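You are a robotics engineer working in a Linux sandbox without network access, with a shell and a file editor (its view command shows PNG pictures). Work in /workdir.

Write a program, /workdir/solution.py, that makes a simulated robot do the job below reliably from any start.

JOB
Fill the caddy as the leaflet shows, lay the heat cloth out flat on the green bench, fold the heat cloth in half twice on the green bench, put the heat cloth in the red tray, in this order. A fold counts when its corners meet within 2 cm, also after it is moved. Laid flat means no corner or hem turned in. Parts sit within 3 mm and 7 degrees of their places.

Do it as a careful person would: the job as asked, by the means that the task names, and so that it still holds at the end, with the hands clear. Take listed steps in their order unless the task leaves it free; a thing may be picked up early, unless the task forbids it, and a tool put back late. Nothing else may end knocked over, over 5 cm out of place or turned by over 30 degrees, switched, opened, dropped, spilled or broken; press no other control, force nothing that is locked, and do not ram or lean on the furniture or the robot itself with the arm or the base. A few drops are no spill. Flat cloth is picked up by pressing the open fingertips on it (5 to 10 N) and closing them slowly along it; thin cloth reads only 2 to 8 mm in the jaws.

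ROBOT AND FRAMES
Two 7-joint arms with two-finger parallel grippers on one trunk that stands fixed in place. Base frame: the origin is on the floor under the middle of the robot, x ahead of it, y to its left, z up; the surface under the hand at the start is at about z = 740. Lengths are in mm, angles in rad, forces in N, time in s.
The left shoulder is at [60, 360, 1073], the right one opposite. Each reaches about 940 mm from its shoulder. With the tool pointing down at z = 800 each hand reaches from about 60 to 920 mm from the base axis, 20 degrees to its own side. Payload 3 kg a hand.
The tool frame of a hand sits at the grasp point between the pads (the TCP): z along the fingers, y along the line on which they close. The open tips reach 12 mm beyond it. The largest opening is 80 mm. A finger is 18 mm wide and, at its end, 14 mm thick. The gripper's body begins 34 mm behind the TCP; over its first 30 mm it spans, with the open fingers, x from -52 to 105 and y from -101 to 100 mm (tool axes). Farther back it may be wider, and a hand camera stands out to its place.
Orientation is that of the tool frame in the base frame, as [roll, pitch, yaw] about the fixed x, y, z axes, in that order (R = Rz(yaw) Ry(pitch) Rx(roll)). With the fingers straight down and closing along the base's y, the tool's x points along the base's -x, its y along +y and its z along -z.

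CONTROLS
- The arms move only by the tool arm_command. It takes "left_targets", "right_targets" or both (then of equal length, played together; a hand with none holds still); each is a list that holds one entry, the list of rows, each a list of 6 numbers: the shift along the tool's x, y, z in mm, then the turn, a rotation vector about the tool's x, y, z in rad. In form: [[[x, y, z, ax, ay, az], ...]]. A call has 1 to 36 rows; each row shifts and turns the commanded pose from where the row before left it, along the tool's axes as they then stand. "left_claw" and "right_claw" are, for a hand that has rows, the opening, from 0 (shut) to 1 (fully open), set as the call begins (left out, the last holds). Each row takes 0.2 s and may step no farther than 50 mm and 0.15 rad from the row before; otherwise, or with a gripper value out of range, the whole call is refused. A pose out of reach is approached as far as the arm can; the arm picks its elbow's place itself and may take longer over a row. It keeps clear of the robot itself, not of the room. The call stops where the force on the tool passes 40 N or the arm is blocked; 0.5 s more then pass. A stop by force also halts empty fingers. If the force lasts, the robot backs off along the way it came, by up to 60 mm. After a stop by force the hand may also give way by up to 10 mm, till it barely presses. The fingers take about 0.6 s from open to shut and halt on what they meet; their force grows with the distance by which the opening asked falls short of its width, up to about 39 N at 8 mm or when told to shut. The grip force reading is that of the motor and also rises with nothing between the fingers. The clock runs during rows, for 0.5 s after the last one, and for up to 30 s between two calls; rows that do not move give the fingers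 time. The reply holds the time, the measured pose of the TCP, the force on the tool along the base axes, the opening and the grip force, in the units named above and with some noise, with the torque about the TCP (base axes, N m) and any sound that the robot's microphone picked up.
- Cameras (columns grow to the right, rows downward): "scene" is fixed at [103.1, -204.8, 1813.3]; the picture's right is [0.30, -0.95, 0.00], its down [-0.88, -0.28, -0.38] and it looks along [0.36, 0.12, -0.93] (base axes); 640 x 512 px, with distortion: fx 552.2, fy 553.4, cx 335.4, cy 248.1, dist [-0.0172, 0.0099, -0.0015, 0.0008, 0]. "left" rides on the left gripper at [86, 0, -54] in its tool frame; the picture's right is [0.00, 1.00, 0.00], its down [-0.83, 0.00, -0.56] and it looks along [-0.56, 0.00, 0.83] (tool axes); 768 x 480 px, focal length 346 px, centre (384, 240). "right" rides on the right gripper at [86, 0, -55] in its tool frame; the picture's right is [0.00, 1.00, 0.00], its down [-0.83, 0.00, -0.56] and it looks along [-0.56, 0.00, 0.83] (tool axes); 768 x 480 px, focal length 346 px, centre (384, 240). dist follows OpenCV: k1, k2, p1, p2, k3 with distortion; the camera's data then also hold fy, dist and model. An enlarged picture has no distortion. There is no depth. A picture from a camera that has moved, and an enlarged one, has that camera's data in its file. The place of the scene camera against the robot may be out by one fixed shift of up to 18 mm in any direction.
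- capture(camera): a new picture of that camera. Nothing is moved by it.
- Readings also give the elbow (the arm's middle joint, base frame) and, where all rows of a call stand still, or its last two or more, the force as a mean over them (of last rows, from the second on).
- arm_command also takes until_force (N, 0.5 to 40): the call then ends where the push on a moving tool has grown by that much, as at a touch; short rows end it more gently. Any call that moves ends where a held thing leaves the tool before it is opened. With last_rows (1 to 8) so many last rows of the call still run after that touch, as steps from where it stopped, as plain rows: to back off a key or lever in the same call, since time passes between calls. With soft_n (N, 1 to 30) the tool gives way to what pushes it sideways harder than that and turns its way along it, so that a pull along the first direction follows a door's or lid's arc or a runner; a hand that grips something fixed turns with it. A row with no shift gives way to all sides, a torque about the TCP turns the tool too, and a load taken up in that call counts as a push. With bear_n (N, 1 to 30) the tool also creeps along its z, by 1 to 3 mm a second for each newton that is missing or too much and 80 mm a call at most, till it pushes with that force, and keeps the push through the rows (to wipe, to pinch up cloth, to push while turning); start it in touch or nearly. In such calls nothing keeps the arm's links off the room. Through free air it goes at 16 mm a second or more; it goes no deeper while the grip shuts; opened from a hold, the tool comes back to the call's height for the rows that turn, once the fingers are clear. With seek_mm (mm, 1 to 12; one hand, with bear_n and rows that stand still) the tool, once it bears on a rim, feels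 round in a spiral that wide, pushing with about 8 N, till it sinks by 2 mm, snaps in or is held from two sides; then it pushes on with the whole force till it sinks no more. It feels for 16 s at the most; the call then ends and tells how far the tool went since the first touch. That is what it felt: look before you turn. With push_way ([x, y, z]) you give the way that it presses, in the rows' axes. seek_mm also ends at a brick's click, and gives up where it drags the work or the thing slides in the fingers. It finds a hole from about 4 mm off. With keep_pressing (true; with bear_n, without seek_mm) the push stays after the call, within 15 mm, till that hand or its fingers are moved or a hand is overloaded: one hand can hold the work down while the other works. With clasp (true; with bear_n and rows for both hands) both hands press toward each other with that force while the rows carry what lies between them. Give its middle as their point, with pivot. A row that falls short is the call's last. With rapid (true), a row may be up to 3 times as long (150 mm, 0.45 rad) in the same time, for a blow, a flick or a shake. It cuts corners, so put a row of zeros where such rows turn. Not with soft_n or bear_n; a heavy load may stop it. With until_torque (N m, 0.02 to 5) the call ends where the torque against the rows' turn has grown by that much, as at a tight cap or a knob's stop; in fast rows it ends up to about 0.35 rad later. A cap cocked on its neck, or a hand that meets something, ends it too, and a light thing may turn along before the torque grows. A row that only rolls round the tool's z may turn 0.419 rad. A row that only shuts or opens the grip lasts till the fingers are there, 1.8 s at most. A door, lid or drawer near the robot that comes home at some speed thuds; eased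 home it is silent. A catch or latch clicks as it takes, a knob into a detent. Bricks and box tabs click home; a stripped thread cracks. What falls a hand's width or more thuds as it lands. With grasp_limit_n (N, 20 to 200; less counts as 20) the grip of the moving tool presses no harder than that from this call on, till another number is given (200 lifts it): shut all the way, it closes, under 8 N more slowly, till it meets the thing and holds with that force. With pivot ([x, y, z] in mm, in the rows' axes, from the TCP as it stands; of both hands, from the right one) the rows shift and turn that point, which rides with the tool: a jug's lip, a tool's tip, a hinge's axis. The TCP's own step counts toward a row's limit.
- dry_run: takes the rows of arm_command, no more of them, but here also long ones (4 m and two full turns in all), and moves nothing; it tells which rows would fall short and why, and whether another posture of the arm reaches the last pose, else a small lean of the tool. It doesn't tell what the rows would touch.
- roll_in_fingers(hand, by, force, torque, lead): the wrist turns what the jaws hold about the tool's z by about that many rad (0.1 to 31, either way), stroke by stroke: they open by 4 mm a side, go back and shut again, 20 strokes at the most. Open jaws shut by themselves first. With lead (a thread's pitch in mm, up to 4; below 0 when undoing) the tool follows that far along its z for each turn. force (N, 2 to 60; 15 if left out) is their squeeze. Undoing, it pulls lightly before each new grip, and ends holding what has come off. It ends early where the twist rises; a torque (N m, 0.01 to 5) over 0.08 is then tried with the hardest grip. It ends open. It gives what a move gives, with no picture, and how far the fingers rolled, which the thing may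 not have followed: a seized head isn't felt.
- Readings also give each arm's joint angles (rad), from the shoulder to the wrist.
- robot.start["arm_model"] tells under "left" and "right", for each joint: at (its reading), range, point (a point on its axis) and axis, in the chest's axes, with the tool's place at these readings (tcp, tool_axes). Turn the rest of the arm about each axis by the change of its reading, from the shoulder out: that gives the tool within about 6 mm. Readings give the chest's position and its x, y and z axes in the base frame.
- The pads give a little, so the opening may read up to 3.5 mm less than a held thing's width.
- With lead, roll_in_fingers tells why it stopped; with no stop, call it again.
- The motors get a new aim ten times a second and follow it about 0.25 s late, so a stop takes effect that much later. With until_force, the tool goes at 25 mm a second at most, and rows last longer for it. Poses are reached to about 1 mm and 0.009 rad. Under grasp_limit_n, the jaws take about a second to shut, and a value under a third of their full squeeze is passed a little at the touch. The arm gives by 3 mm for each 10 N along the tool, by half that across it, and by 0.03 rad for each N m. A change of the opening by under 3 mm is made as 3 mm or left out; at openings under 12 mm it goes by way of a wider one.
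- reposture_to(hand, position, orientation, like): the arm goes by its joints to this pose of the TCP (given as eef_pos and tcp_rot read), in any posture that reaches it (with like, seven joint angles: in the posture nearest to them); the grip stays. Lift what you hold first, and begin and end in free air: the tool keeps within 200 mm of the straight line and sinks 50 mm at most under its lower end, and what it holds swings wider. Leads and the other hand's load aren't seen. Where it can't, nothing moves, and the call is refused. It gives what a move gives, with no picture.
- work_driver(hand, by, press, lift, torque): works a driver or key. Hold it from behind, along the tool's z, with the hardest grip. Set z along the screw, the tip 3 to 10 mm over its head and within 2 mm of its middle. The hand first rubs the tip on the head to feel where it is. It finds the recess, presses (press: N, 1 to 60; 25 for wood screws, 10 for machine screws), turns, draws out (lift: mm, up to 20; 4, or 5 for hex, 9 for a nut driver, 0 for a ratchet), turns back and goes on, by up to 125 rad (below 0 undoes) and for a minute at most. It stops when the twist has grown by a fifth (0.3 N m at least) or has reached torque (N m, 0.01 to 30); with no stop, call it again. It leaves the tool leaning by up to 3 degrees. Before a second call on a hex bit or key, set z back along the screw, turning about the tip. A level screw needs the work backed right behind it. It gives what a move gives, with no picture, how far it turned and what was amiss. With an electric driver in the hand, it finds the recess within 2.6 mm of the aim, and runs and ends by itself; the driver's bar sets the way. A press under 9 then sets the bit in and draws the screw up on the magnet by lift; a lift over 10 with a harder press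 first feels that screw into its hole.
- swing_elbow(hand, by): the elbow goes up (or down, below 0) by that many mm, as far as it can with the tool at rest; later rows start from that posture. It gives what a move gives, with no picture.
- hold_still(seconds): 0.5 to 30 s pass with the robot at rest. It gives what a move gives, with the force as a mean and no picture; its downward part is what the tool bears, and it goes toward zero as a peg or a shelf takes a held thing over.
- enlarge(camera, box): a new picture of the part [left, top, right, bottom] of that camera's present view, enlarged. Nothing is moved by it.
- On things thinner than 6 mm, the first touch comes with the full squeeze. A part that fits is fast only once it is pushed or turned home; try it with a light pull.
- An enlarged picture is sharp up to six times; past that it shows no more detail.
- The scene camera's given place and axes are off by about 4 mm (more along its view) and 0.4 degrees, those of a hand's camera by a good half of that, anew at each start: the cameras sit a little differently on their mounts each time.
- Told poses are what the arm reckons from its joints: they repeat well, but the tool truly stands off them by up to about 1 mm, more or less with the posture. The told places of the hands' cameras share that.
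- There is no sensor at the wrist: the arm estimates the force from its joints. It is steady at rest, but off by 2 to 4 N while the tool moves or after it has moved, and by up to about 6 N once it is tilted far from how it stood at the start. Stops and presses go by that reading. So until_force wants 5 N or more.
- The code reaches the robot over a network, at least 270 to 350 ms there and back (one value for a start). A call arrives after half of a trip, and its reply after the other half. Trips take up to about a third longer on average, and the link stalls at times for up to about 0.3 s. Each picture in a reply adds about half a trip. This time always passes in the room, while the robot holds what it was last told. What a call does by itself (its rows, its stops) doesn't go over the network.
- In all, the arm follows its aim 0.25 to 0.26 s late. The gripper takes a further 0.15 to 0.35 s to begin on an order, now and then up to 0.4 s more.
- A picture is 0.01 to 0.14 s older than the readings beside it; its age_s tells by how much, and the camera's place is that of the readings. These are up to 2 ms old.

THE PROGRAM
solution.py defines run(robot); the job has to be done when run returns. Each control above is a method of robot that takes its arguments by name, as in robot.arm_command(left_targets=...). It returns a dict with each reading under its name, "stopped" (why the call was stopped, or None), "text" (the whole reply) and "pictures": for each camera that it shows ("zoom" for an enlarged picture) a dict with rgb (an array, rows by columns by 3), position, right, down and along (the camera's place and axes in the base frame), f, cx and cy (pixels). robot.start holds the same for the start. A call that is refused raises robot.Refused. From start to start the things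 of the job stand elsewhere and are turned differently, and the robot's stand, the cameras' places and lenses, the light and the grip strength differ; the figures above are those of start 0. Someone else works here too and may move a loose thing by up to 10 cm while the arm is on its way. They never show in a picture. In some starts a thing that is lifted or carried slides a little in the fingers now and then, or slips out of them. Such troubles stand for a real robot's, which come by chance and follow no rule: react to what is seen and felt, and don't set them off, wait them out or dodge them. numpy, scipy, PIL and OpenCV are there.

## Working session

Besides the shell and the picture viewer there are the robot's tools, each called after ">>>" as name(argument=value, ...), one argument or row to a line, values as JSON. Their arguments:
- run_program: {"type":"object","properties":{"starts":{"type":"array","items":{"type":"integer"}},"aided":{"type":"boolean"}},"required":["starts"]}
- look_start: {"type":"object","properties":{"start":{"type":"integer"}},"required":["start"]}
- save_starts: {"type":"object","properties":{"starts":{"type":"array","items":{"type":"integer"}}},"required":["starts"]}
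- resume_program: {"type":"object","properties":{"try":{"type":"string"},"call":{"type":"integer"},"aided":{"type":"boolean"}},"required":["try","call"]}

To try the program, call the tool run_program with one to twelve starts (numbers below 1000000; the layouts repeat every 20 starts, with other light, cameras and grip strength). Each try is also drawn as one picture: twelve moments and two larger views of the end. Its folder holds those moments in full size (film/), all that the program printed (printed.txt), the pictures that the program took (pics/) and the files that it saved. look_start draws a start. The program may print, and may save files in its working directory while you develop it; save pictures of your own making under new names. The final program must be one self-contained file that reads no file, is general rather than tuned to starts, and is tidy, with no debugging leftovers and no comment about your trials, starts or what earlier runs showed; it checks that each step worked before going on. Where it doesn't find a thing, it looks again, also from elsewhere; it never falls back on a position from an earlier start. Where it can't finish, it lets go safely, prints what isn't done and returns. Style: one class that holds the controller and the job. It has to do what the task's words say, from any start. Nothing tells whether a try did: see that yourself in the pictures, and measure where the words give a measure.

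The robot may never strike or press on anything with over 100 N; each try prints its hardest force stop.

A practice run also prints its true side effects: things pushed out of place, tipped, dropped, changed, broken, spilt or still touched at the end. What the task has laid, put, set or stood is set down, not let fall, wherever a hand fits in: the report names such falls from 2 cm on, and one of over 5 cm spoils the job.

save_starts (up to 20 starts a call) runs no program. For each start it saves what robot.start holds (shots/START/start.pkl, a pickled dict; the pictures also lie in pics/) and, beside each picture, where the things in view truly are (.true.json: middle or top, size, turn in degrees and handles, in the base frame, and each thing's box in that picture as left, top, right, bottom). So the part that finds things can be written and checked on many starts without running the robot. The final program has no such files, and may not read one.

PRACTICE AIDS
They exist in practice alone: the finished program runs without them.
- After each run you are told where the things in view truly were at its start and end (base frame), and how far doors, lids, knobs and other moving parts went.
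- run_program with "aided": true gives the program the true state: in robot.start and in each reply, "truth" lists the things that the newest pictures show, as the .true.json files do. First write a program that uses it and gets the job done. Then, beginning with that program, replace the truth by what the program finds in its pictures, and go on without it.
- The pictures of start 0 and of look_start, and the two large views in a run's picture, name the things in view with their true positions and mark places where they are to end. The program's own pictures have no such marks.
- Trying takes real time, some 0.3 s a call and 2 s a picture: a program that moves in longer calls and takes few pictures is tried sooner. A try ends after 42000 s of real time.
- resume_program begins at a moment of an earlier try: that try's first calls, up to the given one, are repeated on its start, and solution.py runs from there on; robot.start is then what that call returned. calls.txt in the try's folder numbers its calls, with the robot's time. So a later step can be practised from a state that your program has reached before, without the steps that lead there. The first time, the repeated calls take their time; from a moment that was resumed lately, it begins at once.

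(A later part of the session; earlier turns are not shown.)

```bash
cd /workdir && cat src/60_cloth.py src/35_cloth_plans.py
```

```text
    # ------------------------------------------------------------ handling the cloth

    def free_room(self, cells):
        """How far places are from the things on the bench and from its edge."""
        return np.minimum(self.room_at(cells), -gap(self.bench, cells))

    def spot_cloth(self):
        """The rough place of the cloth, from wide views."""
        cells = grid((150, -700), (1000, 700), 5)
        views = [self.look_from(place, 1230) for place in ((520, 150), (520, -80))]
        for view, thing in product(views, self.things()):
            hide(view, thing)
        mask = largest(heap(views, cells) & (gap(self.bench, cells) < -10))
        return cells[mask].mean(0) if mask.any() else self.tray[:2]

    def see_tray(self):
        """Measure the tray's place again, with the right camera."""
        views = [self.look_from(self.tray[:2] + shift, 1230, hand='right') for shift in ((30, 250), (30, 0))]
        self.cameras['right'].cast = views[0].cast = views[1].cast = colour_cast(views)
        self.tray = find_tray(views, self.bench)

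    def see_cloth(self, place):
        """The cloth from three places above it. Follows it if it is not where it was expected."""
        for _ in range(4):
            hand, yaw = ('left', 70) if norm(place - self.tray[:2]) > 170 else ('right', -70)
            views = [self.look_from(place + turned(offset, yaw), 1230, 34, yaw, at(place, BENCH), 235, hand)
                     for offset in ((105, -60), (105, 60), (30, 0))]
            for view, thing in product(views, self.things()):
                hide(view, thing)
            cells = grid(place - 260, place + 260, 1.25)
            cloth = find_cloth(views, cells, gap(self.bench, cells) < -3)
            self.note('cloth', cloth and (cloth.centre, cloth.share))
            if cloth is None:
                place = self.spot_cloth()
                continue
            cloth.views = views
            middle = (cloth.outline.min(0) + cloth.outline.max(0)) / 2
            if norm(middle - place) < 20 or norm(cloth.outline - place).max() < 250:
                break
            place = middle
        if cloth is None:
            raise Unfinished('the cloth was not found')
        return cloth

    def has_cloth(self, hand):
        return 0.9 < self.width(hand) < 25 and self.readings[hand + '_finger_force'] > 2.5

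    def approach(self, plans):
        """Bring the open hands over the pinches of the first plan that the arms can follow, and give it."""
        for hand in SHOULDERS:
            self.park(hand)
        for plan in plans:
            paths = {hand: self.way(hand, self.pose(hand), raised(pose, 880), 960) for hand, pose in plan.poses.items()}
            if self.can_follow({hand: np.vstack([paths[hand], pose]) for hand, pose in plan.poses.items()}):
                if self.move(paths, opening={hand: pinch.opening for hand, pinch in plan.pinches.items()}, rest=1):
                    return plan
                for hand in SHOULDERS:
                    self.park(hand)
        return None

    def touch(self, poses, heights):
        """Lower hands over the cloth's heights to their poses on the bench, the last bit slowly."""
        def above(rises):
            return {hand: [pose + (0, 0, rise, 0, 0, 0) for rise in rises(hand)] for hand, pose in poses.items()}

        if not self.move(above(lambda hand: [8 + heights[hand]]), step=15):
            return False
        self.move(above(lambda hand: [4, 2.8, 1.8, 0.8, 0, -0.6, -1.2]), step=4, until_force=25)
        return True

    def pinch(self, poses, heights, press=7):
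        """Press the open fingertips on the cloth and close them. Gives the hands that then hold it."""
        if not self.touch(poses, heights):
            return []
        self.note('touched', [(h, self.pose(h)[2].round(1), self.force(h)) for h in poses])
        self.grip(poses, None, rows=3, bear_n=press)
        self.note('pressed', [(h, self.pose(h)[2].round(1), self.force(h), self.tool(h)[1].inv().apply(self.readings[h + '_wrist_torque'])) for h in poses])
        self.grip(poses, 0, rows=2, bear_n=press)
        if self.readings['stopped']:
            self.note('STOP', self.readings['stopped'])
            self.grip(poses, 0, rows=2)
        self.note('pinch', [(h, self.pose(h)[2].round(1), self.width(h), self.readings[h + '_finger_force']) for h in poses])
        return [hand for hand in poses if self.has_cloth(hand)]

    def take_cloth(self, cloth, plan):
        """Make the pinches of a plan; where one misses, try a wider one further in. Gives the hands that hold."""
        poses = plan.poses
        heights = {hand: 0.6 * height_near(cloth, pose[:2], 25) for hand, pose in poses.items()}
        self.note('kinds', {hand: pinch.kind for hand, pinch in plan.pinches.items()})
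        hands = self.pinch(poses, heights)
        missed = {hand: pose for hand, pose in poses.items() if hand not in hands}
        if missed:
            self.move({hand: raised(self.pose(hand), pose[2] + 15 + heights[hand]) for hand, pose in missed.items()}, step=8)
            self.grip(missed, 50, rows=3)
            self.note('kinds', {hand: 'retry' for hand in missed})
            again = {hand: bench_pose(hand, pose[:2] + unit(cloth.centre - pose[:2]) * 22, pose[3], 0, 50, self.obstacles())[0] for hand, pose in missed.items()}
            if all(pose is not None for pose in again.values()):
                hands += self.pinch(again, heights)
        return hands

    def release(self, hands, opening=36):
        """Let go of the cloth and rise from it slowly."""
        self.grip(hands, opening, rows=2)
        self.rise(hands)

    def rise(self, hands):
        self.move({hand: [self.pose(hand) + (0, 0, 15, 0, 0, 0)] for hand in hands}, step=5)
        self.move({hand: [raised(self.pose(hand), 900)] for hand in hands}, step=22)

    def line(self):
        """The middle between the hands, the direction square to the line that joins them, and their distance."""
        left, right = self.pose('left'), self.pose('right')
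        return (left + right)[:2] / 2, bearing(left - right) - 90, norm((left - right)[:2])

    def swing(self, stations, **options):
        """Lead both hands, facing each other, through stations (x, y, height, direction, distance)."""
        middle, angle, span = self.line()
        stations = np.vstack([np.r_[middle, self.pose('left')[2], angle, span], stations])
        paths = {hand: [] for hand in SHOULDERS}
        for index, (start, end) in enumerate(zip(stations, stations[1:])):
            count = int(max(norm(end[:3] - start[:3]) / 90, abs(end[3] - start[3]) / 15)) + 1
            for share in np.arange(1, count + 1) / count:
                for hand, pose in facing(start + (end - start) * share).items():
                    if index == 0:
                        pose[3:] += (1 - share) * (self.pose(hand) - facing(start)[hand])[3:]
                    paths[hand].append(pose)
        return self.move(paths, **options)

    def lay_with_both(self, way, flip):
        """Lift the cloth by two points, stretch it, and lay it on the work square along a way (1 or -1)."""
        middle, angle, span = self.line()
        span = min(span, max(span - 20, 150))
        if not self.move({hand: raised(self.pose(hand), max(860, self.pose(hand)[2])) for hand in SHOULDERS}, step=22):
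            return
        x, y, turn = self.square
        self.swing([(*(middle + (x, y)) / 2, 1050, angle, span), (x, y, HANG, turn, span)], rest=1)
        self.note('hanging', self.line(), [(self.width(h), self.force(h)) for h in SHOULDERS])
        if not all(map(self.has_cloth, SHOULDERS)):
            return
        self.swing([(x, y, HANG, turn, 440)], step=2.5, until_force=6)
        span = self.line()[2]
        self.note('taut', span, [(self.width(h), self.force(h)) for h in SHOULDERS])
        if not all(map(self.has_cloth, SHOULDERS)):
            return
        span = min(span - 5, 330)
        ahead = heading(turn) * way
        for reach in range(125 if flip else 147, 0, -12):
            end = facing((*(self.square[:2] + ahead * reach), 0, turn, span))
            ends = {hand: bench_pose(hand, pose[:2], pose[3], 0, 40, self.obstacles())[0] for hand, pose in end.items()}
            if all(pose is not None for pose in ends.values()):
                break
        else:
            raise Unfinished('there is no room to lay the cloth out')
        end = self.square[:2] + ahead * reach
        for run in range(380, 320, -10):
            hem = np.array([end - ahead * run + across(ahead) * side for side in range(-165, 166, 33)])
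            if self.room_at(hem).min() > 5:
                break
        start = (*(end - ahead * run), 1075, turn, span)
        self.note('lay', way, reach, run)
        self.swing([(*start[:2], HANG - 15, turn, span), start], step=30, rest=3)
        paths = {hand: [] for hand in SHOULDERS}
        for share in (0.25, 0.5, 0.75):
            for hand, pose in facing((*(end - ahead * (run - (run - 10) * share)), 1075 - 310 * share, turn, span)).items():
                paths[hand].append(pose)
        for hand, pose in ends.items():
            paths[hand].append(pose + np.r_[-10 * ahead, 13, 0, 0, 0])
        if self.move(paths):
            self.move({hand: pose + (0, 0, 5, 0, 0, 0) for hand, pose in ends.items()}, step=10)
            self.note('laid', [self.width(h) for h in SHOULDERS])
            self.release(list(SHOULDERS))

    def lay_with_one(self, hand):
        """Lift the cloth by one point and lay it along a diagonal of the work square."""
        self.park(OTHER[hand])
        side = 1 if hand == 'left' else -1
        ahead = heading(self.square[2] + 45 * side)
        for reach in range(190, 0, -15):
            end = self.square[:2] + ahead * reach
            pose = bench_pose(hand, end, bearing(ahead), 0, 40, self.obstacles())[0]
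            if pose is not None:
                break
        else:
            raise Unfinished('there is no room to lay the cloth out')
        now = self.pose(hand)
        self.move({hand: raised(now, max(860, now[2]))}, step=22)
        self.move({hand: [air_pose(hand, (now[:2] + self.square[:2]) / 2, 1100, now[3]), air_pose(hand, self.square[:2], 1200, pose[3])]
                   + [air_pose(hand, end - ahead * 400, 1200, pose[3])]}, rest=3)
        self.move({hand: [air_pose(hand, end - ahead * 400 * share, 765 + 435 * share, pose[3]) for share in (0.75, 0.5, 0.25)]
                   + [pose + (0, 0, 13, 0, 0, 0)]})
        self.move({hand: pose + (0, 0, 5, 0, 0, 0)}, step=10)
        self.note('laid one', hand, self.width(hand))
        self.release([hand])

    def stroke(self, cloth, flaw):
        """Stroke outward over a flaw with shut fingers. That opens what is turned in on top."""
        plan = self.approach(stroke_plans(cloth, flaw, self.obstacles()))
        if plan is None:
            return
        self.show(cloth, plan, f'stroke {flaw.depth:.0f}')
        if self.touch(plan.poses, dict.fromkeys(plan.poses, 4)):
            self.note('pinned', [(h, self.pose(h)[2].round(1), self.force(h)) for h in plan.poses])
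            self.move({plan.hand: self.pose(plan.hand) + plan.stroke}, step=6)
            self.note('stroked', [(h, self.pose(h)[2].round(1), self.force(h)) for h in plan.poses])
        self.rise(plan.poses)

    def relay(self, cloth, flip, missed):
        """Take the cloth by its tips and lay it out, turned over if asked. False if a pinch missed."""
        tips = find_tips(cloth)
        for tip in tips:
            tip.likeness *= 0.5 ** sum(norm(tip.place - spot) < 45 for spot in missed)
        plan = self.approach(spreading_plans(cloth, tips, self.obstacles()))
        if plan is None:
            raise Unfinished('the cloth is out of reach')
        self.show(cloth, plan, ('FLIP ' if flip else '') + ' '.join(p.kind[:2] for h, p in sorted(plan.pinches.items())))
        hands = self.take_cloth(cloth, plan)
        if len(hands) < len(plan.poses) and len(missed) < 4:
            missed += [pinch.place for hand, pinch in plan.pinches.items() if hand not in hands]
            self.release(list(plan.poses))
            return False
        if len(hands) == 2:
            middle, angle, _ = self.line()
            self.lay_with_both(1 if ((middle - cloth.centre) @ heading(angle) > 0) != flip else -1, flip)
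        for hand in filter(self.has_cloth, SHOULDERS):
            self.lay_with_one(hand)
        return True

    def spread_cloth(self, rounds=30):
        """Lay the cloth out and stroke it smooth till it lies flat.

        What stroking does not open is turned in underneath; then the cloth is laid the other side up.
        """
        place, missed, stroked = self.spot_cloth(), [], []
        for _ in range(rounds):
            cloth = self.see_cloth(place)
            place, flaws = cloth.centre, find_flaws(cloth)
            self.note('flaws', [(f.place.round(), round(f.depth), round(f.height, 1)) for f in flaws])
            if not flaws:
                self.show(cloth, None, 'FLAT')
                return cloth
            nearly = cloth.share > 0.8 and max(flaw.depth for flaw in flaws) < 75
            fresh = [flaw for flaw in flaws if not any(
                norm(flaw.place - old.place) < 30 and flaw.depth > 0.7 * old.depth for old in stroked)]
            if nearly and fresh and len(stroked) < 8:
                stroked.append(fresh[0])
                self.stroke(cloth, fresh[0])
            elif self.relay(cloth, nearly, missed):
                place, missed, stroked = self.square[:2], [], []
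        raise Unfinished('the cloth could not be laid flat')


# ---------------------------------------------------------------- planning for the cloth
# A pinch has a place, an opening, and the direction along which it raises a ridge of cloth.

FINGERTIP = np.array([0.0, 0.0, 12.0])
OUTWARD = {'left': -90.0, 'right': 90.0}  # yaws at which the hands face each other, cameras outward
HANG = 1120.0   # height from which the cloth hangs free
INSET = 15.0    # how far from a side of the cloth the fingers take it


def tip_pinch(cloth, tip, toward):
    """The pinch for a tip of the outline. A flat or blunt one is taken by its hem, others from both sides."""
    side = 1 if tip.hems[0] @ unit(toward - tip.place) > tip.hems[1] @ unit(toward - tip.place) else -1
    hem = tip.hems[side < 0]
    inward = across(hem) * side
    flat = max(tip.height, height_near(cloth, tip.place + hem * INSET + inward * 41, 9)) < 6
    if flat and 70 < tip.angle < 115 and tip.bend < 4:
        kind = np.random.choice(list('AC')); over, roll = dict(A=(-2, 2), B=(-2, 3.2), C=(5, 0), D=(10, 0))[kind]
        return Record(place=tip.place + hem * INSET + inward * (18 + over), along=bearing(hem), opening=36, roll=roll * side, kind=kind)
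    if tip.angle > 118:
        along = across(tip.inward) * np.sign(across(tip.inward) @ (toward - tip.place))
        return Record(place=tip.place + tip.inward * 18, along=bearing(along), opening=44,
                      roll=3.0 * np.sign(across(along) @ tip.inward), kind='blunt')
    middle = tip.place + tip.inward * np.interp(tip.angle, (45, 118), (26, 16))
    offsets = np.arange(-34.0, 35)
    covered = offsets[value_at(cloth, cloth.mask, middle + across(tip.inward) * offsets[:, None]) > 0.5]
    low, high = covered.min(initial=0), covered.max(initial=0)
    return Record(place=middle + across(tip.inward) * (low + high) / 2, along=bearing(tip.inward),
                  opening=np.clip(high - low + 18, 36, 76), roll=0.0, kind='straddle')


def hand_points(pose):
    """Points on the bulky parts of a hand."""
    body = [(x, y, -z) for x in (-27, 27) for y in range(-100, 101, 25) for z in (35, 100)]
    rest = [(x, 0, -z) for x in (-52, 106) for z in (48, 100)] + [(*point, -180) for point in ring(58, 12)[0]]
    return pose[:3] + orientation(pose).apply(body + rest)


def bench_poses(hand, place, yaw, roll, opening, points):
    """The poses with the fingertips on the bench that are in reach and clear, best first, with their costs."""
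    poses = np.array([
        pose_with(FINGERTIP, at(place, BENCH + np.abs(np.sin(np.radians([pitch, roll]))) @ (9, opening / 2 + 12)),
                  tool_pose(place, 0, yaw, pitch, roll)) for pitch in (0, -8, 8, -16, 16, -24, 24, 32)])
    poses = poses[np.maximum(strain(hand, poses), strain(hand, raised(poses, 900))) < 0]
    rooms = clearance(poses, opening, points[norm(points[:, :2] - place) < 300], closing=True) if len(poses) else []
    return sorted(((pose, 0.25 * abs(pose[4]) + 0.7 * max(15 - room, 0))
                   for pose, room in zip(poses, rooms) if room > 5), key=lambda each: each[1])


def bench_pose(*arguments):
    """The best of these poses, or None, with its cost."""
    return next(iter(bench_poses(*arguments)), (None, np.inf))


def air_pose(hand, place, height, yaw):
    """A pose in the air, leaning no more than the arm's reach needs."""
    leans = sorted(product(range(-40, 41, 10), repeat=2), key=lambda lean: np.hypot(*lean))
    poses = np.array([tool_pose(place, height, yaw, *lean) for lean in leans])
    return poses[np.maximum(strain(hand, poses), 0).argmin()]


def facing(station):
    """The poses of hands that face each other at a station: (x, y, height, direction, distance)."""
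    x, y, height, angle, span = station
    return {hand: air_pose(hand, (x, y) - heading(angle + yaw) * span / 2, height, angle + yaw)
            for hand, yaw in OUTWARD.items()}


def pinch_plans(pinches, points):
    """Ways to make one or two pinches, best first: the pose of each hand, its pinch, and a cost."""
    plans = []
    for hands in (['left', 'right'], ['right', 'left']):
        held = dict(zip(hands, pinches))
        options = []
        for hand, pinch in held.items():
            other = held.get(OTHER[hand])
            line = bearing(other.place - pinch.place) if other else pinch.along
            natural = OUTWARD[hand] + wrap(line - OUTWARD[hand]) + wrap(pinch.along - line)
            options.append([
                [(pose, cost + 0.08 * abs(turn) * bool(other) + 4 * (wrap(line - OUTWARD[hand] + 20) / 90) ** 2)
                 for pose, cost in bench_poses(hand, pinch.place, natural + turn, pinch.roll * (-1 if turn else 1),
                                               pinch.opening, points)] for turn in (0, -180, 180)])
        for leans in product(*options):
            for choice in sorted(product(*leans), key=lambda choice: sum(cost for _, cost in choice)):
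                poses, costs = zip(*choice)
                if len(poses) == 1 or clearance(poses[0], 80, hand_points(poses[1]))[0] > 20:
                    plans.append(Record(poses=dict(zip(hands, poses)), pinches=held, cost=sum(costs)))
                    break
    return sorted(plans, key=lambda plan: plan.cost)


def pair_worth(cloth, first, second):
    """How likely two tips are to be the two ends of one hem."""
    span = second.place - first.place
    one_sided = abs(np.sign((cloth.cells[cloth.mask] - first.place) @ across(span)).mean())
    return (first.likeness + second.likeness + 0.5 * one_sided
            + np.interp(norm(span), (140, 290, 340, 360), (0, 0.6, 0.6, -0.4)))


def spreading_plans(cloth, tips, points):
    """Ways to take the cloth by two tips, or else by one, best first."""
    pairs = sorted(((pair_worth(cloth, *pair), pair) for pair in combinations(tips, 2)
                    if norm(pair[0].place - pair[1].place) > 140), key=lambda each: -each[0])
    plans = []
    for worth, (first, second) in pairs[:8]:
        for plan in pinch_plans([tip_pinch(cloth, first, second.place), tip_pinch(cloth, second, first.place)], points)[:3]:
            plan.cost -= 50 * worth
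            plans.append(plan)
    for tip in tips:
        for plan in pinch_plans([tip_pinch(cloth, tip, cloth.centre)], points)[:2]:
            plan.cost -= 50 * tip.likeness
            plans.append(plan)
    return sorted(plans, key=lambda plan: plan.cost)


def stroke_plans(cloth, flaw, points):
    """Ways to stroke outward over a flaw, best first; if it can, the other hand pins the cloth meanwhile."""
    start, end = flaw.place - flaw.way * (flaw.depth + 26), flaw.place + flaw.way * (flaw.depth + 14)
    inside = cloth.cells[grown(cloth.mask, -20)]
    plans = []
    for distance in (170, 220, None):
        spots = [end] + ([inside[norm(inside - start + flaw.way * distance).argmin()]] if distance else [])
        tips = [Record(place=spot, along=bearing(flaw.way * side), opening=0, roll=0.0, kind='stroke')
                for spot, side in zip(spots, (-1, 1))]
        for plan in pinch_plans(tips, points)[:3]:
            plan.hand, *others = plan.poses
            plan.stroke = np.r_[end - start, 0, 0, 0, 0]
            plan.poses[plan.hand] = plan.poses[plan.hand] - plan.stroke + (0, 0, 4.4, 0, 0, 0)
            plan.cost += 0 if distance else 100
            if all(clearance(plan.poses[plan.hand], 0, hand_points(plan.poses[other]))[0] > 20 for other in others):
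                plans.append(plan)
    return sorted(plans, key=lambda plan: plan.cost)


def fold_plans(cloth, layers, points):
    """Ways to pinch both ends of the line along which the cloth is to be folded, best first.

    The half that ends below takes the longer way round the bend at the fingers, so it gets more length.
    """
    corners = fit_quadrangle(cloth.outline)
    middles = (corners + np.roll(corners, -1, 0)) / 2
    inset, opening, lead = {1: (INSET, 40, 2.0), 2: (20, 56, 8.0)}[layers]
    plans = []
    for ends in (middles[::2], middles[1::2]):
        if layers == 1 or norm(ends[1] - ends[0]) < 0.75 * CLOTH:
            plans += pinch_plans([Record(place=end + unit(other - end) * inset, along=bearing(other - end),
                                         opening=opening, roll=0.0, kind=f'F{layers}')
                                  for end, other in (ends, ends[::-1])], points)
    for plan in plans:
        ahead = unit(across(plan.poses['right'] - plan.poses['left']))
        plan.poses = {hand: pose - np.r_[ahead * lead, 0, 0, 0, 0] for hand, pose in plan.poses.items()}
    return sorted(plans, key=lambda plan: plan.cost)


def resting_places(room_at, width, wish):
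    """Poses at which a cloth of half length and that width can be laid, those near a wished one first."""
    centres = grid((310, -330), (800, 200), 20).reshape(-1, 2)
    area = np.vstack([ring(1.0, 40, square=True)[0], (0, 0)]) * (CLOTH / 4 + 20, width / 2) - (20, 0)
    found = []
    for angle in wish[2] + np.arange(-30, 31, 15):
        room = room_at(centres[:, None] + turned(area, angle)).min(1)
        costs = (0.1 * norm(centres - wish[:2]) + 0.3 * abs(angle - wish[2])
                 + np.interp(room, (-200, 15, 35, 70), (700, 40, 8, 0)))
        found += [(cost, np.append(centre, angle)) for cost, centre in zip(costs, centres)]
    return [pose for _, pose in sorted(found, key=lambda each: each[0])[:150]]


def work_square(room_at, points):
    """The pose at which the spread cloth has most room while both hands reach its corners, and that room."""
    centres = grid((330, -330), (800, 200), 10).reshape(-1, 2)
    area = np.vstack([ring(1.0, 56, square=True)[0], grid((-1, -1), (1.1, 1.1), 0.4).reshape(-1, 2)]) * CLOTH / 2
    spots = {hand: np.array([(-1, y), (1, y)]) * (CLOTH / 2 - INSET) for hand, y in (('left', 1), ('right', -1))}
    found = []
    for angle in range(-30, 31, 5):
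        room = room_at(centres[:, None] + turned(area, angle)).min(1)
        cost = 0.2 * abs(angle) + np.interp(room, (-200, 15, 35, 70), (700, 25, 5, 0))
        for hand, corners in spots.items():
            level = norm(centres[:, None] + turned(corners, angle) - SHOULDERS[hand][:2])
            cost += 0.15 * np.maximum(level.max(1) - 680, 0) + 0.15 * np.maximum(350 - level.min(1), 0)
        found += [(cost[index], np.append(centres[index], angle), room[index]) for index in np.argsort(cost)[:40]]

    def full_cost(candidate):
        cost, pose, _ = candidate
        return cost + sum(min(bench_pose(hand, place, OUTWARD[hand] + pose[2], 0, 40, points)[1], 40)
                          for hand, corners in spots.items() for place in placed(corners, pose))

    return min(sorted(found, key=lambda candidate: candidate[0])[:200], key=full_cost)[1:]
```

```bash
cd /workdir && cat src/30_cloth_vision.py src/20_hand.py; cat dev/hooks.py dev/run_mid.py dev/params.txt
```

```text
# ---------------------------------------------------------------- seeing the cloth

CLOTH = 330.0
CLOTH_TOP = BENCH + 1.5


def height_map(views, cells):
    """The height of the surface over each cell, from where the grain of the views agrees best."""
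    def smooth(image, width):
        return cv2.GaussianBlur(image, (0, 0), width)

    grains = []
    for view in views:
        grey = np.log(view.rgb.mean(-1) + 10)
        grain = smooth(grey, 0.8) - smooth(grey, 3.0)
        grains.append(np.dstack([grain / np.sqrt(smooth(grain ** 2, 3.0) + 1e-5), view.free]))
    levels = np.r_[np.arange(-3, 15, 1.0), np.arange(15, 70, 2.0)]
    agreement = []
    for level in levels:
        seen = [sample(view, grain, at(cells, BENCH + level)) for view, grain in zip(views, grains)]
        pairs = [(one[..., 1] * other[..., 1], one[..., 0] * other[..., 0]) for one, other in combinations(seen, 2)]
        agreement.append(smooth(sum(free * match for free, match in pairs), 3.0)
                         / np.maximum(smooth(sum(free for free, _ in pairs), 3.0), 0.5))
    return np.float32(levels[np.argmax(agreement, 0)]), np.max(agreement, 0)


def outline_of(mask, cells, spacing=2.0):
    """The border of a mask as evenly spaced points, counterclockwise."""
    border = max(cv2.findContours(np.uint8(mask), cv2.RETR_EXTERNAL, cv2.CHAIN_APPROX_NONE)[0], key=len)[:, 0]
    points = cells[border[:, 1], border[:, 0]]
    points = sum(np.roll(points, shift, 0) * weight for shift, weight in ((-1, 0.25), (0, 0.5), (1, 0.25)))
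    if cv2.contourArea(np.float32(points), oriented=True) < 0:
        points = points[::-1]
    lengths = np.r_[0, np.cumsum(norm(np.diff(points, axis=0)))]
    return np.column_stack([np.interp(np.arange(0, lengths[-1], spacing), lengths, axis) for axis in points.T])


def find_cloth(views, cells, allowed):
    """The cloth as the views show it: its mask, heights, outline and share of its full area. Or None."""
    step = cells[1, 0, 0] - cells[0, 0, 0]
    colour, _ = blend(views, 'cloth', at(cells, CLOTH_TOP))
    mask = largest(opened(binary_fill_holes((colour > 0.6) & allowed), 2 / step))
    if mask.sum() * step ** 2 < 0.05 * CLOTH ** 2:
        return None
    heights = cv2.medianBlur(height_map(views, cells)[0], 5)
    return Record(cells=cells, mask=mask, heights=heights, outline=outline_of(mask, cells),
                  centre=cells[mask].mean(0), share=mask.sum() * step ** 2 / CLOTH ** 2)


def value_at(cloth, values, points):
    """The values of a map of the cloth's cells at points."""
    indices = (points - cloth.cells[0, 0]) / (cloth.cells[1, 0, 0] - cloth.cells[0, 0, 0])
    return map_coordinates(np.float32(values), np.moveaxis(indices, -1, 0), order=1)


def height_near(cloth, place, radius, percentile=70):
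    near = cloth.mask & (norm(cloth.cells - place) < radius)
    return float(np.percentile(cloth.heights[near], percentile)) if near.any() else 0.0


def meeting(first, second):
    """Where two lines meet, each given by a point and a direction."""
    normal = across(second[1])
    slope = first[1] @ normal
    return first[0] + first[1] * ((second[0] - first[0]) @ normal) / (slope if abs(slope) > 1e-6 else 1e-6)


def find_tips(cloth):
    """The tips of the cloth's outline, each with its two hems and how much it looks like a true corner."""
    outline = cloth.outline
    back, ahead = (np.roll(outline, shift, 0) - outline for shift in (11, -11))
    angles = (bearing(back.T) - bearing(ahead.T)) % 360
    tips = []
    for index in np.flatnonzero((angles == minimum_filter1d(angles, 21, mode='wrap')) & (angles < 150)):
        arms = [outline[(index + way * np.arange(4, 19)) % len(outline)] for way in (1, -1)]
        lines = [(arm.mean(0), unit(arm[-5:].mean(0) - arm[:5].mean(0))) for arm in arms]
        bend = max(np.ptp((arm - point) @ across(way)) for arm, (point, way) in zip(arms, lines))
        blunt = norm(meeting(*lines) - outline[index])
        inward = heading(bearing(ahead[index]) + angles[index] / 2)
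        height = height_near(cloth, outline[index] + inward * 14, 14)
        likeness = (np.interp(angles[index], (30, 75, 103, 125, 150), (0.7, 1, 1, 0.4, 0.2))
                    * np.interp(height, (4, 10, 25), (1, 0.6, 0.35)) * np.interp(bend, (2, 8), (1, 0.6))
                    * np.interp(blunt, (3, 9), (1, 0.6)))
        tips.append(Record(place=meeting(*lines) if blunt < 4 else outline[index], hems=[way for _, way in lines],
                           inward=inward, angle=angles[index], height=height, bend=bend, blunt=blunt,
                           likeness=likeness))
    return tips


def fit_quadrangle(outline):
    """The corners, counterclockwise, of the four-sided shape that an outline follows."""
    corners = cv2.boxPoints(cv2.minAreaRect(np.float32(outline))).astype(float)
    if cv2.contourArea(np.float32(corners), oriented=True) < 0:
        corners = corners[::-1]
    for reach in (25, 8, 4):
        lines = []
        for start, end in zip(corners, np.roll(corners, -1, 0)):
            way, length = unit(end - start), norm(end - start)
            along, inside = (outline - start) @ way, (outline - start) @ across(way)
            near = (along > 20) & (along < length - 20) & (np.abs(inside) < reach)
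            slope, offset = np.polyfit(along[near], inside[near], 1) if near.sum() > 20 else (0, 0)
            lines.append((start + across(way) * offset, unit(way + across(way) * slope)))
        corners = np.array([meeting(lines[index - 1], lines[index]) for index in range(4)])
    return corners


def find_flaws(cloth):
    """Where the cloth falls short of a full square or stands up, likeliest first.

    Each flaw has its place on the outline, the way out from there, and how far the cloth is missing.
    Of two opposite hems, the one that is turned in is the thicker.
    """
    outline, tree = cloth.outline, KDTree(cloth.outline)
    corners = fit_quadrangle(outline)
    sides = np.roll(corners, -1, 0) - corners
    lacks = np.maximum(CLOTH + 3 - norm(sides), 0)
    shares = np.linspace(0.15, 0.85, 15)[:, None]
    flaws = []
    for index, (corner, side) in enumerate(zip(corners, sides)):
        hem = corner + side * shares - across(unit(side)) * np.interp(shares, (0, 1), lacks[[index - 1, index - 3]])
        for points, limit in ((corner[None], 8), (hem, 13)):
            depths, nearest = tree.query(points)
            raised_by = [height_near(cloth, place, 14) - 9 for place in outline[nearest]]
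            depths = np.maximum(depths * (value_at(cloth, cloth.mask, points) < 0.5), raised_by)
            if depths.max() > limit:
                weights = np.cumsum(depths ** 3)
                middle = np.searchsorted(weights, weights[-1] / 2)
                place = outline[nearest[middle]]
                way = unit(points[middle] - place + 10 * unit(points.mean(0) - corners.mean(0)))
                flaws.append(Record(place=place, way=way, depth=depths[middle],
                                    height=height_near(cloth, place - way * 8, 20)))
    flaws = [flaw for flaw in flaws if flaw.height > 4.5 or not any(
        flaw.way @ other.way < -0.95 and other.height >= flaw.height + 2 for other in flaws)]
    return sorted(flaws, key=lambda flaw: -flaw.depth * min(flaw.height + 1, 8))


# ---------------------------------------------------------------- the hand and its ways
# A tool pose is (x, y, z, yaw, pitch, roll). With all angles zero the fingers point down, close
# along y, and the camera is on the robot's side. Pitch leans the wrist away from the camera.

DOWN = Rotation.from_euler('y', 180, degrees=True)
SHOULDERS = {'left': np.array([60.0, 360.0, 1073.0]), 'right': np.array([60.0, -360.0, 1073.0])}
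OTHER = {'left': 'right', 'right': 'left'}
WRIST_REACH = (292.0, 768.0)
PARKED = {'left': np.array([400.0, 330, 1080, -40, 0, 0]), 'right': np.array([400.0, -480, 1080, 20, 0, 0])}
LEAFLET_TOP = BENCH + 265
CARRY = HOLE_FLOOR + TUBE.height + 28  # height at which the foot of a part clears all others


def orientation(poses):
    return Rotation.from_euler('ZYX', np.asarray(poses, float)[..., 3:], degrees=True) * DOWN


def tool_pose(place, height, yaw=0.0, pitch=0.0, roll=0.0):
    return np.array([place[0], place[1], height, yaw, pitch, roll], float)


def raised(poses, height):
    poses = np.array(poses, float)
    poses[..., 2] = height
    return poses


def pose_with(point, place, pose):
    """The pose, shifted so that a point of the tool's frame comes to a place."""
    return np.r_[place - orientation(pose).apply(point), pose[3:]]


def rows_between(poses):
    """The rows of a command that leads through the poses."""
    turns = orientation(poses)
    back = turns[:-1].inv()
    return np.hstack([back.apply(np.diff(poses[:, :3], axis=0)), (back * turns[1:]).as_rotvec()]).tolist()


def wrist_offset(hand, poses):
    """From the shoulder to the wrist."""
    return poses[..., :3] - 210 * orientation(poses).apply(UP) - SHOULDERS[hand]


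def strain(hand, poses):
    """How far poses go beyond the arm's easy range, in mm of reach or degrees of twist."""
    offset = wrist_offset(hand, poses)
    twist = (poses[..., 3] - bearing(offset.T)) * (1 if hand == 'left' else -1)
    return np.max([WRIST_REACH[0] - norm(offset), norm(offset) - WRIST_REACH[1], -200 - twist, twist - 110], 0)


def within_reach(hand, poses):
    """The poses, shifted toward or away from the shoulder as far as the arm needs it."""
    offset = wrist_offset(hand, poses)
    low, high = (np.sqrt(np.maximum(limit ** 2 - offset[:, 2] ** 2, 0)) for limit in WRIST_REACH)
    level = norm(offset[:, :2])
    poses = poses.copy()
    poses[:, :2] += unit(offset[:, :2]) * (np.clip(level, low, high) - level)[:, None]
    return poses


def clearance(poses, opening, points, closing=False):
    """For each pose, how near the hand comes to any of the points; negative where it covers one."""
    half, inner = opening / 2, -1e3 if closing else opening / 2
    boxes = np.array([  # spans along the tool's x, sideways from its middle, and behind the TCP
        (-9, 9, inner, half + 14, -12, 6), (-9, 9, inner, half + 17, 6, 12), (-9, 9, inner, half + 21, 12, 17),
        (-10, 10, inner, half + 26, 17, 35), (-21, 21, -1e3, 101, 34, 100), (-27, 27, -1e3, 101, 55, 100),
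        (-52, 0, -1e3, 17, 44, 100), (0, 80, -1e3, 17, 69, 100), (75, 106, -1e3, 16, 49, 100),
        (-58, 58, -1e3, 58, 100, 280)], np.float32)
    poses = np.atleast_2d(poses)
    nearest = np.full(len(poses), 60.0)
    for index, (pose, axes) in enumerate(zip(poses, orientation(poses).as_matrix())):
        local = ((points - pose[:3]) @ axes * (1, 1, -1)).astype(np.float32)
        local[:, 1] = np.abs(local[:, 1])
        local = local[(np.abs(local[:, :2]).max(1) < 150) & (local[:, 2] > -50), None]
        if len(local):
            outside = np.maximum(boxes[:, ::2] - local, local - boxes[:, 1::2])
            nearest[index] = (norm(np.maximum(outside, 0)) + np.minimum(outside.max(-1), 0)).min()
    return nearest


def part_points(name, pose, foot=BENCH):
    """Points on the surface of an upright part."""
    part = PARTS[name]
    rim = placed(ring(part.radius, 16, part.square)[0], pose)
    top = part.height if name in TUBE_COLOURS else part.band[1]
    layers = [at(rim, foot + height) for height in np.arange(top, 20, -9)]
    return np.vstack(layers + [at([pose] * 3, foot + np.linspace(top, part.height, 3))])


def caddy_points(pose):
    return at(placed(grid((-85, -55), (86, 56), 10).reshape(-1, 2), pose), CADDY_TOP)


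def leaflet_points(pose):
    points = grid((0, -216), (193, 217), 12).reshape(-1, 2)
    heights = np.interp(points[:, 0], (0, 136, 160, 193), (BENCH + 15, LEAFLET_TOP, LEAFLET_TOP, BENCH + 15))
    return at(placed(points, pose), heights)


def tray_points(pose):
    return at(placed(ring(115, 80, square=True)[0], pose), BENCH + 30)


def grip_options(name, pose, height, pitch, shift, opening, points):
    """The tool poses within reach that hold a standing part, with the room that each leaves."""
    yaws = pose[2] + np.arange(-450, 451, 90 if PARTS[name].square else 5)
    poses = np.column_stack([at(pose[:2] + heading(yaws) * shift, height), yaws, 0 * yaws + pitch, 0 * yaws])
    strains = np.maximum(strain('left', poses), strain('left', poses + (0, 0, 70, 0, 0, 0)))
    poses, strains = poses[strains < 0], strains[strains < 0]
    room = clearance(poses, opening, points[norm(points[:, :2] - pose[:2]) < 230]) if len(poses) else strains
    return poses, room, 0.02 * np.maximum(strains + 30, 0)


def plan_transfers(name, start, goal, floor, points):
    """Ways to take a part from one pose to another, best first.

    The hand keeps its lean, so that the part stays upright. A deep grip holds best; where neighbours
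    leave no room for it, it is higher or off centre, or ends a little above the floor of the hole.
    """
    part = PARTS[name]
    shifts, drops = ((0, -4, 4), (0, 6, 12, 16) if floor > BENCH else (0,)) if part.square else ((0,), (0,))
    plans = []
    for grip, pitch, shift, drop in product(part.grips, range(-30, 31, 10), shifts, drops):
        base = 0.15 * (grip - part.grips[0]) + max(0.04 * pitch, -0.08 * pitch) + 0.2 * abs(shift) + 0.13 * drop
        if len(plans) >= 8 and base > sorted(plan.cost for plan in plans)[7]:
            continue
        picks, pick_room, pick_cost = grip_options(name, start, BENCH + grip, pitch, shift,
                                                   2 * part.radius + 14, points)
        places, room, cost = grip_options(name, goal, floor + drop + grip, pitch, shift, 2 * part.radius + 3, points)
        pick_cost = pick_cost + 0.06 * np.maximum(12 - pick_room, 0) ** 2 + 1e3 * (pick_room < 2)
        cost = cost + 0.25 * np.maximum(3 - room, 0) ** 2 + 1e3 * (room < -4)
        costs = base + pick_cost[:, None] + cost + 0.003 * np.abs(picks[:, 3:4] - places[:, 3])
        if costs.size and costs.min() < 1e3:
            pick, place = np.unravel_index(costs.argmin(), costs.shape)
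            plans.append(Record(pick=picks[pick], place=places[place], shift=shift, drop=drop, cost=costs.min(),
                                room=(pick_room[pick], room[place]), carry=CARRY + grip))
    return sorted(plans, key=lambda plan: plan.cost)[:8]


def plan_rightings(name, pose, points):
    """Ways to grip a part that lies, best first, each with the pitch at which the hand sets it down.

    A hand that leans far enough can stand the part up. Otherwise it only takes it to a better place.
    """
    part = PARTS[name]
    middle, plans = part.band[1] / 2, []
    for turn, pitch, share in product(range(-540, 541, 180), (-27, -14, 0, 15, 30, 48), (0.45, 0.6, 0.75)):
        place = placed((2 * middle * share - middle, 0), pose)
        pick = tool_pose(place, BENCH + 17 - 2 * (pitch == 0), pose[2] + turn, pitch)
        upright = pitch == (-27 if turn % 360 else 48)
        room = clearance(pick, 2 * part.radius + 16, points)[0] if strain('left', pick) < 0 else -1
        if room > 2:
            foot = at(placed((-middle, 0), pose), BENCH + part.radius) if upright else at(place, BENCH)
            plans.append(Record(pick=pick, foot=foot, upright=upright,
                                pitch=pitch + upright * (90 if turn % 360 else -90),
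                                cost=abs(share - 0.6) * 10 - min(room, 12) - 8 * upright))
    return sorted(plans, key=lambda plan: plan.cost)[:8]


# ---- dev hooks (not in the final file)
import os, pickle, time, traceback
np.set_printoptions(precision=2, suppress=True, linewidth=200)
def _note(self, *a):
    with open('log.txt', 'a') as f: f.write(f"[{self.readings['t']:.0f}] " + ' '.join(str(np.round(x, 2) if isinstance(x, (float, np.floating)) else x) for x in a).replace('array', '').replace('np.float64', '') + '\n')
Job.note = _note
def _trace(name, show=lambda s, r, a: ''):
    f = getattr(Job, name)
    def g(self, *a, **k):
        r = f(self, *a, **k); t = show(self, r, a)
        if t is not None: self.note(name, t)
        return r
    setattr(Job, name, g)
def _odd(s, r, a):
    extra = [l for l in s.readings['text'].split('\n') if not l.startswith(('t:', 'left_', 'right_', 'stops so far', 'chest', 'left joints', 'right joints'))]
    if r is False and 'as much as was asked' not in str(extra): return (extra, [(h, s.pose(h).round(), np.atleast_2d(a[0][h])[-1].round()) for h in a[0]])
_trace('move', _odd)
_trace('can_follow', lambda s, r, a: None if r else 'no')
_trace('reset_posture')
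_look = Job.look
def _keep(self, hand, *a, **k):
    v = _look(self, hand, *a, **k); self.nv = getattr(self, 'nv', 0) + 1
    os.makedirs('views', exist_ok=True)
    pickle.dump(dict(png=cv2.imencode('.png', v.rgb.astype(np.uint8))[1], hand=hand, told=v.told, focal=v.focal, centre=v.centre, cast=v.cast, err=self.cameras[hand].error,
                     pose=self.pose(hand), poses={h: self.pose(h) for h in SHOULDERS}, width=self.width(hand), t=self.readings['t'], truth=getattr(self.robot, 'last_truth', None),
                     known={k: getattr(self, k, None) for k in ('caddy', 'leaflet', 'bench', 'tray')}), open(f'views/{self.nv:03d}.pkl', 'wb'))
    return v
Job.look = _keep
class Spy:
    def __init__(s, robot): s.r = robot; s.last_truth = None; s.Refused = robot.Refused; s.start = robot.start
    def __getattr__(s, n):
        f = getattr(s.r, n)
        def g(**k):
            r = f(**k)
            if n in ('capture', 'enlarge') and r.get('truth') is not None: s.last_truth = r['truth']
            return r
        return g
def ortho(cloth):
    pts = at(cloth.cells, BENCH + np.where(cloth.mask, cv2.GaussianBlur(cloth.heights, (0, 0), 2), 1.5))
    v = cloth.views[-1]; im = sample(v, v.rgb, pts); free = sample(v, v.free, pts) > 0.99
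    for v in cloth.views[:-1]:
        im[~free] = sample(v, v.rgb, pts)[~free]; free |= sample(v, v.free, pts) > 0.99
    im = im * 170 / np.percentile(im[cloth.mask].max(-1), 80)
    return np.ascontiguousarray(np.clip(im, 0, 255).astype(np.uint8)[::-1, ::-1])
def _show(self, cloth, plan, tag=''):
    os.makedirs('steps', exist_ok=True); self.ns = getattr(self, 'ns', 0) + 1
    im = ortho(cloth); n = im.shape[0]
    px = lambda p: tuple(int(round(n - 1 - a)) for a in ((np.asarray(p)[:2] - cloth.cells[0, 0]) / 1.25)[::-1])
    truth = [t for t in (getattr(self.robot, 'last_truth', None) or []) if 'own_corners' in t]
    pickle.dump(dict(cloth={k: v for k, v in vars(cloth).items() if k not in ('views', 'cells')}, origin=cloth.cells[0, 0], shape=cloth.cells.shape, im=cv2.imencode('.jpg', im, [1, 95])[1], truth=truth and truth[0],
                     plan=plan, view=self.nv, t=self.readings['t'], known={k: getattr(self, k, None) for k in ('caddy', 'leaflet', 'bench', 'tray', 'square')}), open(f'steps/{self.ns:02d}.pkl', 'wb'))
    for t in truth:
        for i, c in enumerate(t['own_corners']): cv2.circle(im, px(c), 3, (0, 255, 255), -1); cv2.putText(im, str(i), px(np.array(c[:2]) + (4, -4)), 0, 0.6, (0, 255, 255), 2)
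    for hand, p in (plan.pinches.items() if plan else []):
        d = across(heading(p.along)) * p.opening / 2
        cv2.line(im, px(p.place - d), px(p.place + d), (255, 0, 255) if hand == 'left' else (255, 255, 0), 2)
    if hasattr(plan, 'stroke'):
        cv2.arrowedLine(im, px(plan.poses[plan.hand]), px(plan.poses[plan.hand] + plan.stroke), (255, 0, 255) if plan.hand == 'left' else (255, 255, 0), 2)
        for h, p in plan.pinches.items(): cv2.circle(im, px(p.place), 6, (255, 0, 255) if h == 'left' else (255, 255, 0), 1)
    cv2.putText(im, f"{self.ns} t{self.readings['t']:.0f} {cloth.share:.2f} {tag}", (4, 20), 0, 0.7, (255, 255, 255), 2)
    cv2.imwrite(f'steps/{self.ns:02d}.png', im[..., ::-1])
    self.note('STEP', self.ns, truth and np.round(truth[0]['own_corners']).tolist(), plan and {h: (p.round(), round(plan.pinches[h].opening)) for h, p in plan.poses.items()})
Job.show = _show
def save_state(job): pickle.dump({k: v for k, v in vars(job).items() if k not in ('robot', 'readings')}, open('state.pkl', 'wb'))
def restore(robot, src):
    job = Job(Spy(robot)); n = os.getcwd().split('start')[-1]
    vars(job).update(pickle.load(open(f'/workdir/runs/{src}_start{n}/state.pkl', 'rb'))); job.nv = job.ns = 0
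    return job
def guarded(job, f):
    try: f(job)
    except Unfinished as e: job.note('UNFINISHED', e)
    except Exception: job.note(traceback.format_exc()); print('CRASH')
    job.note('end')
def corners_now(job):
    job.robot.capture(camera='left')
    t = [t for t in job.robot.last_truth if 'own_corners' in t]
    return np.array(t[0]['own_corners']) if t else None
_trace('grip', lambda s, r, a: (s.readings['stopped'], [(h, s.pose(h)[:3], s.force(h), s.width(h)) for h in a[0]]) if s.readings['stopped'] else None)
def _truth(self):
    t = [t for t in (self.robot.capture(camera='scene').get('truth') or []) if 'own_corners' in t] if self.robot.start.get('truth') else []
    if not t: return None
    c = np.array(t[0]['own_corners']); d = sorted(round(float(norm(a - b))) for a, b in combinations(c, 2))
    return c.astype(int).tolist(), d, t[0]['lies_open']
Job.truth = _truth
exec(open('/workdir/dev/tslip.py').read().split('ims=[]')[0].split('\n',1)[1].split("if __name__")[0])
def C4(job):
    t = [t for t in job.robot.capture(camera='scene')['truth'] if 'own_corners' in t]
    return np.array(t[0]['own_corners'])
def mid_plans(cloth, layers, points, P, crease):
    corners = fit_quadrangle(cloth.outline)
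    middles = (corners + np.roll(corners, -1, 0)) / 2
    plans = []
    for ends in (middles[::2], middles[1::2]):
        if layers == 1 or norm(ends[1] - ends[0]) < 0.75 * CLOTH:
            pinches = []
            for end, other in (ends, ends[::-1]):
                kind = 'one' if layers == 1 else 'spine' if (end - other) @ heading(crease) > 0 else 'open'
                inset, w, pitch = P[kind]
                pinches.append(Record(place=end + unit(other - end) * inset, along=bearing(other - end), opening=w, roll=0.0, kind=kind, pitch=pitch))
            plans += pinch_plans(pinches, points)
    for plan in plans:
        ahead = unit(across(plan.poses['right'] - plan.poses['left']))
        for h, p in plan.pinches.items():
            if p.pitch is not None:
                plan.poses[h] = pose_with(FINGERTIP, at(p.place, BENCH + 7 * abs(np.sin(np.radians(p.pitch)))), tool_pose(p.place, 0, plan.poses[h][3], p.pitch))
        plan.poses = {hand: pose - np.r_[ahead * P['lead'][layers - 1], 0, 0, 0, 0] for hand, pose in plan.poses.items()}
    return sorted(plans, key=lambda plan: plan.cost)
def close(job, hand): return job.look(hand, at(job.pose(hand), BENCH), 52)
def mfold(job, cloth, layers, P, wish, crease=0):
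    H = list(SHOULDERS)
    plan = job.approach(mid_plans(cloth, layers, job.obstacles(), P, crease))
    job.show(cloth, plan, f'FOLD {layers}')
    job.touch({h: p + (0, 0, 0.5 * layers, 0, 0, 0) for h, p in plan.poses.items()}, dict.fromkeys(H, 4 * layers))
    F = P['F'][layers - 1]
    job.grip(H, None, rows=3, bear_n=F)
    job.note('pressed', [(h, job.pose(h)[2:].round(1), job.force(h)[2]) for h in H])
    before = {h: close(job, h) for h in H}; poses = {h: job.pose(h) for h in H}; c0 = C4(job)
    job.grip(H, 0, rows=2, bear_n=F)
    middle, angle, span = job.line()
    job.note('pinched', [(h, plan.pinches[h].kind, job.pose(h)[2].round(1), job.width(h), drawn_in(before[h], close(job, h), poses[h])) for h in H])
    job.note('corners moved', turned((C4(job) - c0)[:, :2], -angle).round().tolist(), 'from', turned(c0[:, :2] - middle, -angle).round().tolist())
    job.move({h: job.pose(h) + (0, 0, 12, 0, 0, 0) for h in H}, step=6, opening=0, rest=3)
    job.note('lifted', [job.width(h) for h in H]); [close(job, h) for h in H]
    for place in resting_places(job.free_room, CLOTH / layers, np.array(wish)):
        stations = [(*middle, 184, angle)] + [(*placed((65 - run, 0), place), rise - 12, place[2]) for run, rise in ((220, 196), (220, 171), (20, 8), (0, 4))]
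        paths = job.carried(stations)
        if all(strain(hand, path).max() < 0 and clearance(path[2:], 40, job.obstacles()).min() > 8 for hand, path in paths.items()) and job.can_follow(paths): break
    else: raise Unfinished('no place')
    job.note('to', place)
    def rel(tag):
        c = C4(job); m, a, _ = job.line()
        job.note(tag, [job.width(h) for h in H], np.c_[turned(c[:, :2] - m, -a), c[:, 2] - 741].astype(int).tolist(), sorted(round(float(norm(a - b))) for a, b in combinations(c, 2))[:2 if layers == 1 else 6])
    for part, step, rest in ((slice(0, 1), 22, 0), (slice(1, 3), 30, 4), (slice(3, 5), 35, 0)):
        job.move({hand: path[part] for hand, path in paths.items()}, step=step, rest=rest)
        if rest: rel('hanging'); [job.look(h) for h in H]
    job.release(H, 30); rel('FOLDED')
    middle, angle, span = job.line()
    job.move({h: job.pose(h) + np.r_[unit(job.pose(h)[:2] - middle) * 60, 0, (OUTWARD[h] - job.pose(h)[3]) * 0.4, 0, 0] for h in H})
    for h in H: job.park(h)
    return place
def exp(job):
    P = eval(open('/workdir/dev/params.txt').read())
    job.note(P)
    cloth = job.see_cloth(job.square[:2])
    place = mfold(job, cloth, 1, P, (480, -60, 45))
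    cloth = job.see_cloth(place[:2])
    place = mfold(job, cloth, 2, P, (480, -80, -30), place[2])
    cloth = job.see_cloth(place[:2]); job.show(cloth, None, 'END')
def run(robot):
    guarded(restore(robot, '043'), exp)
dict(one=(15,34,None), spine=(24,36,0), open=(12,36,-8), lead=(0,0), F=(9,9))
```

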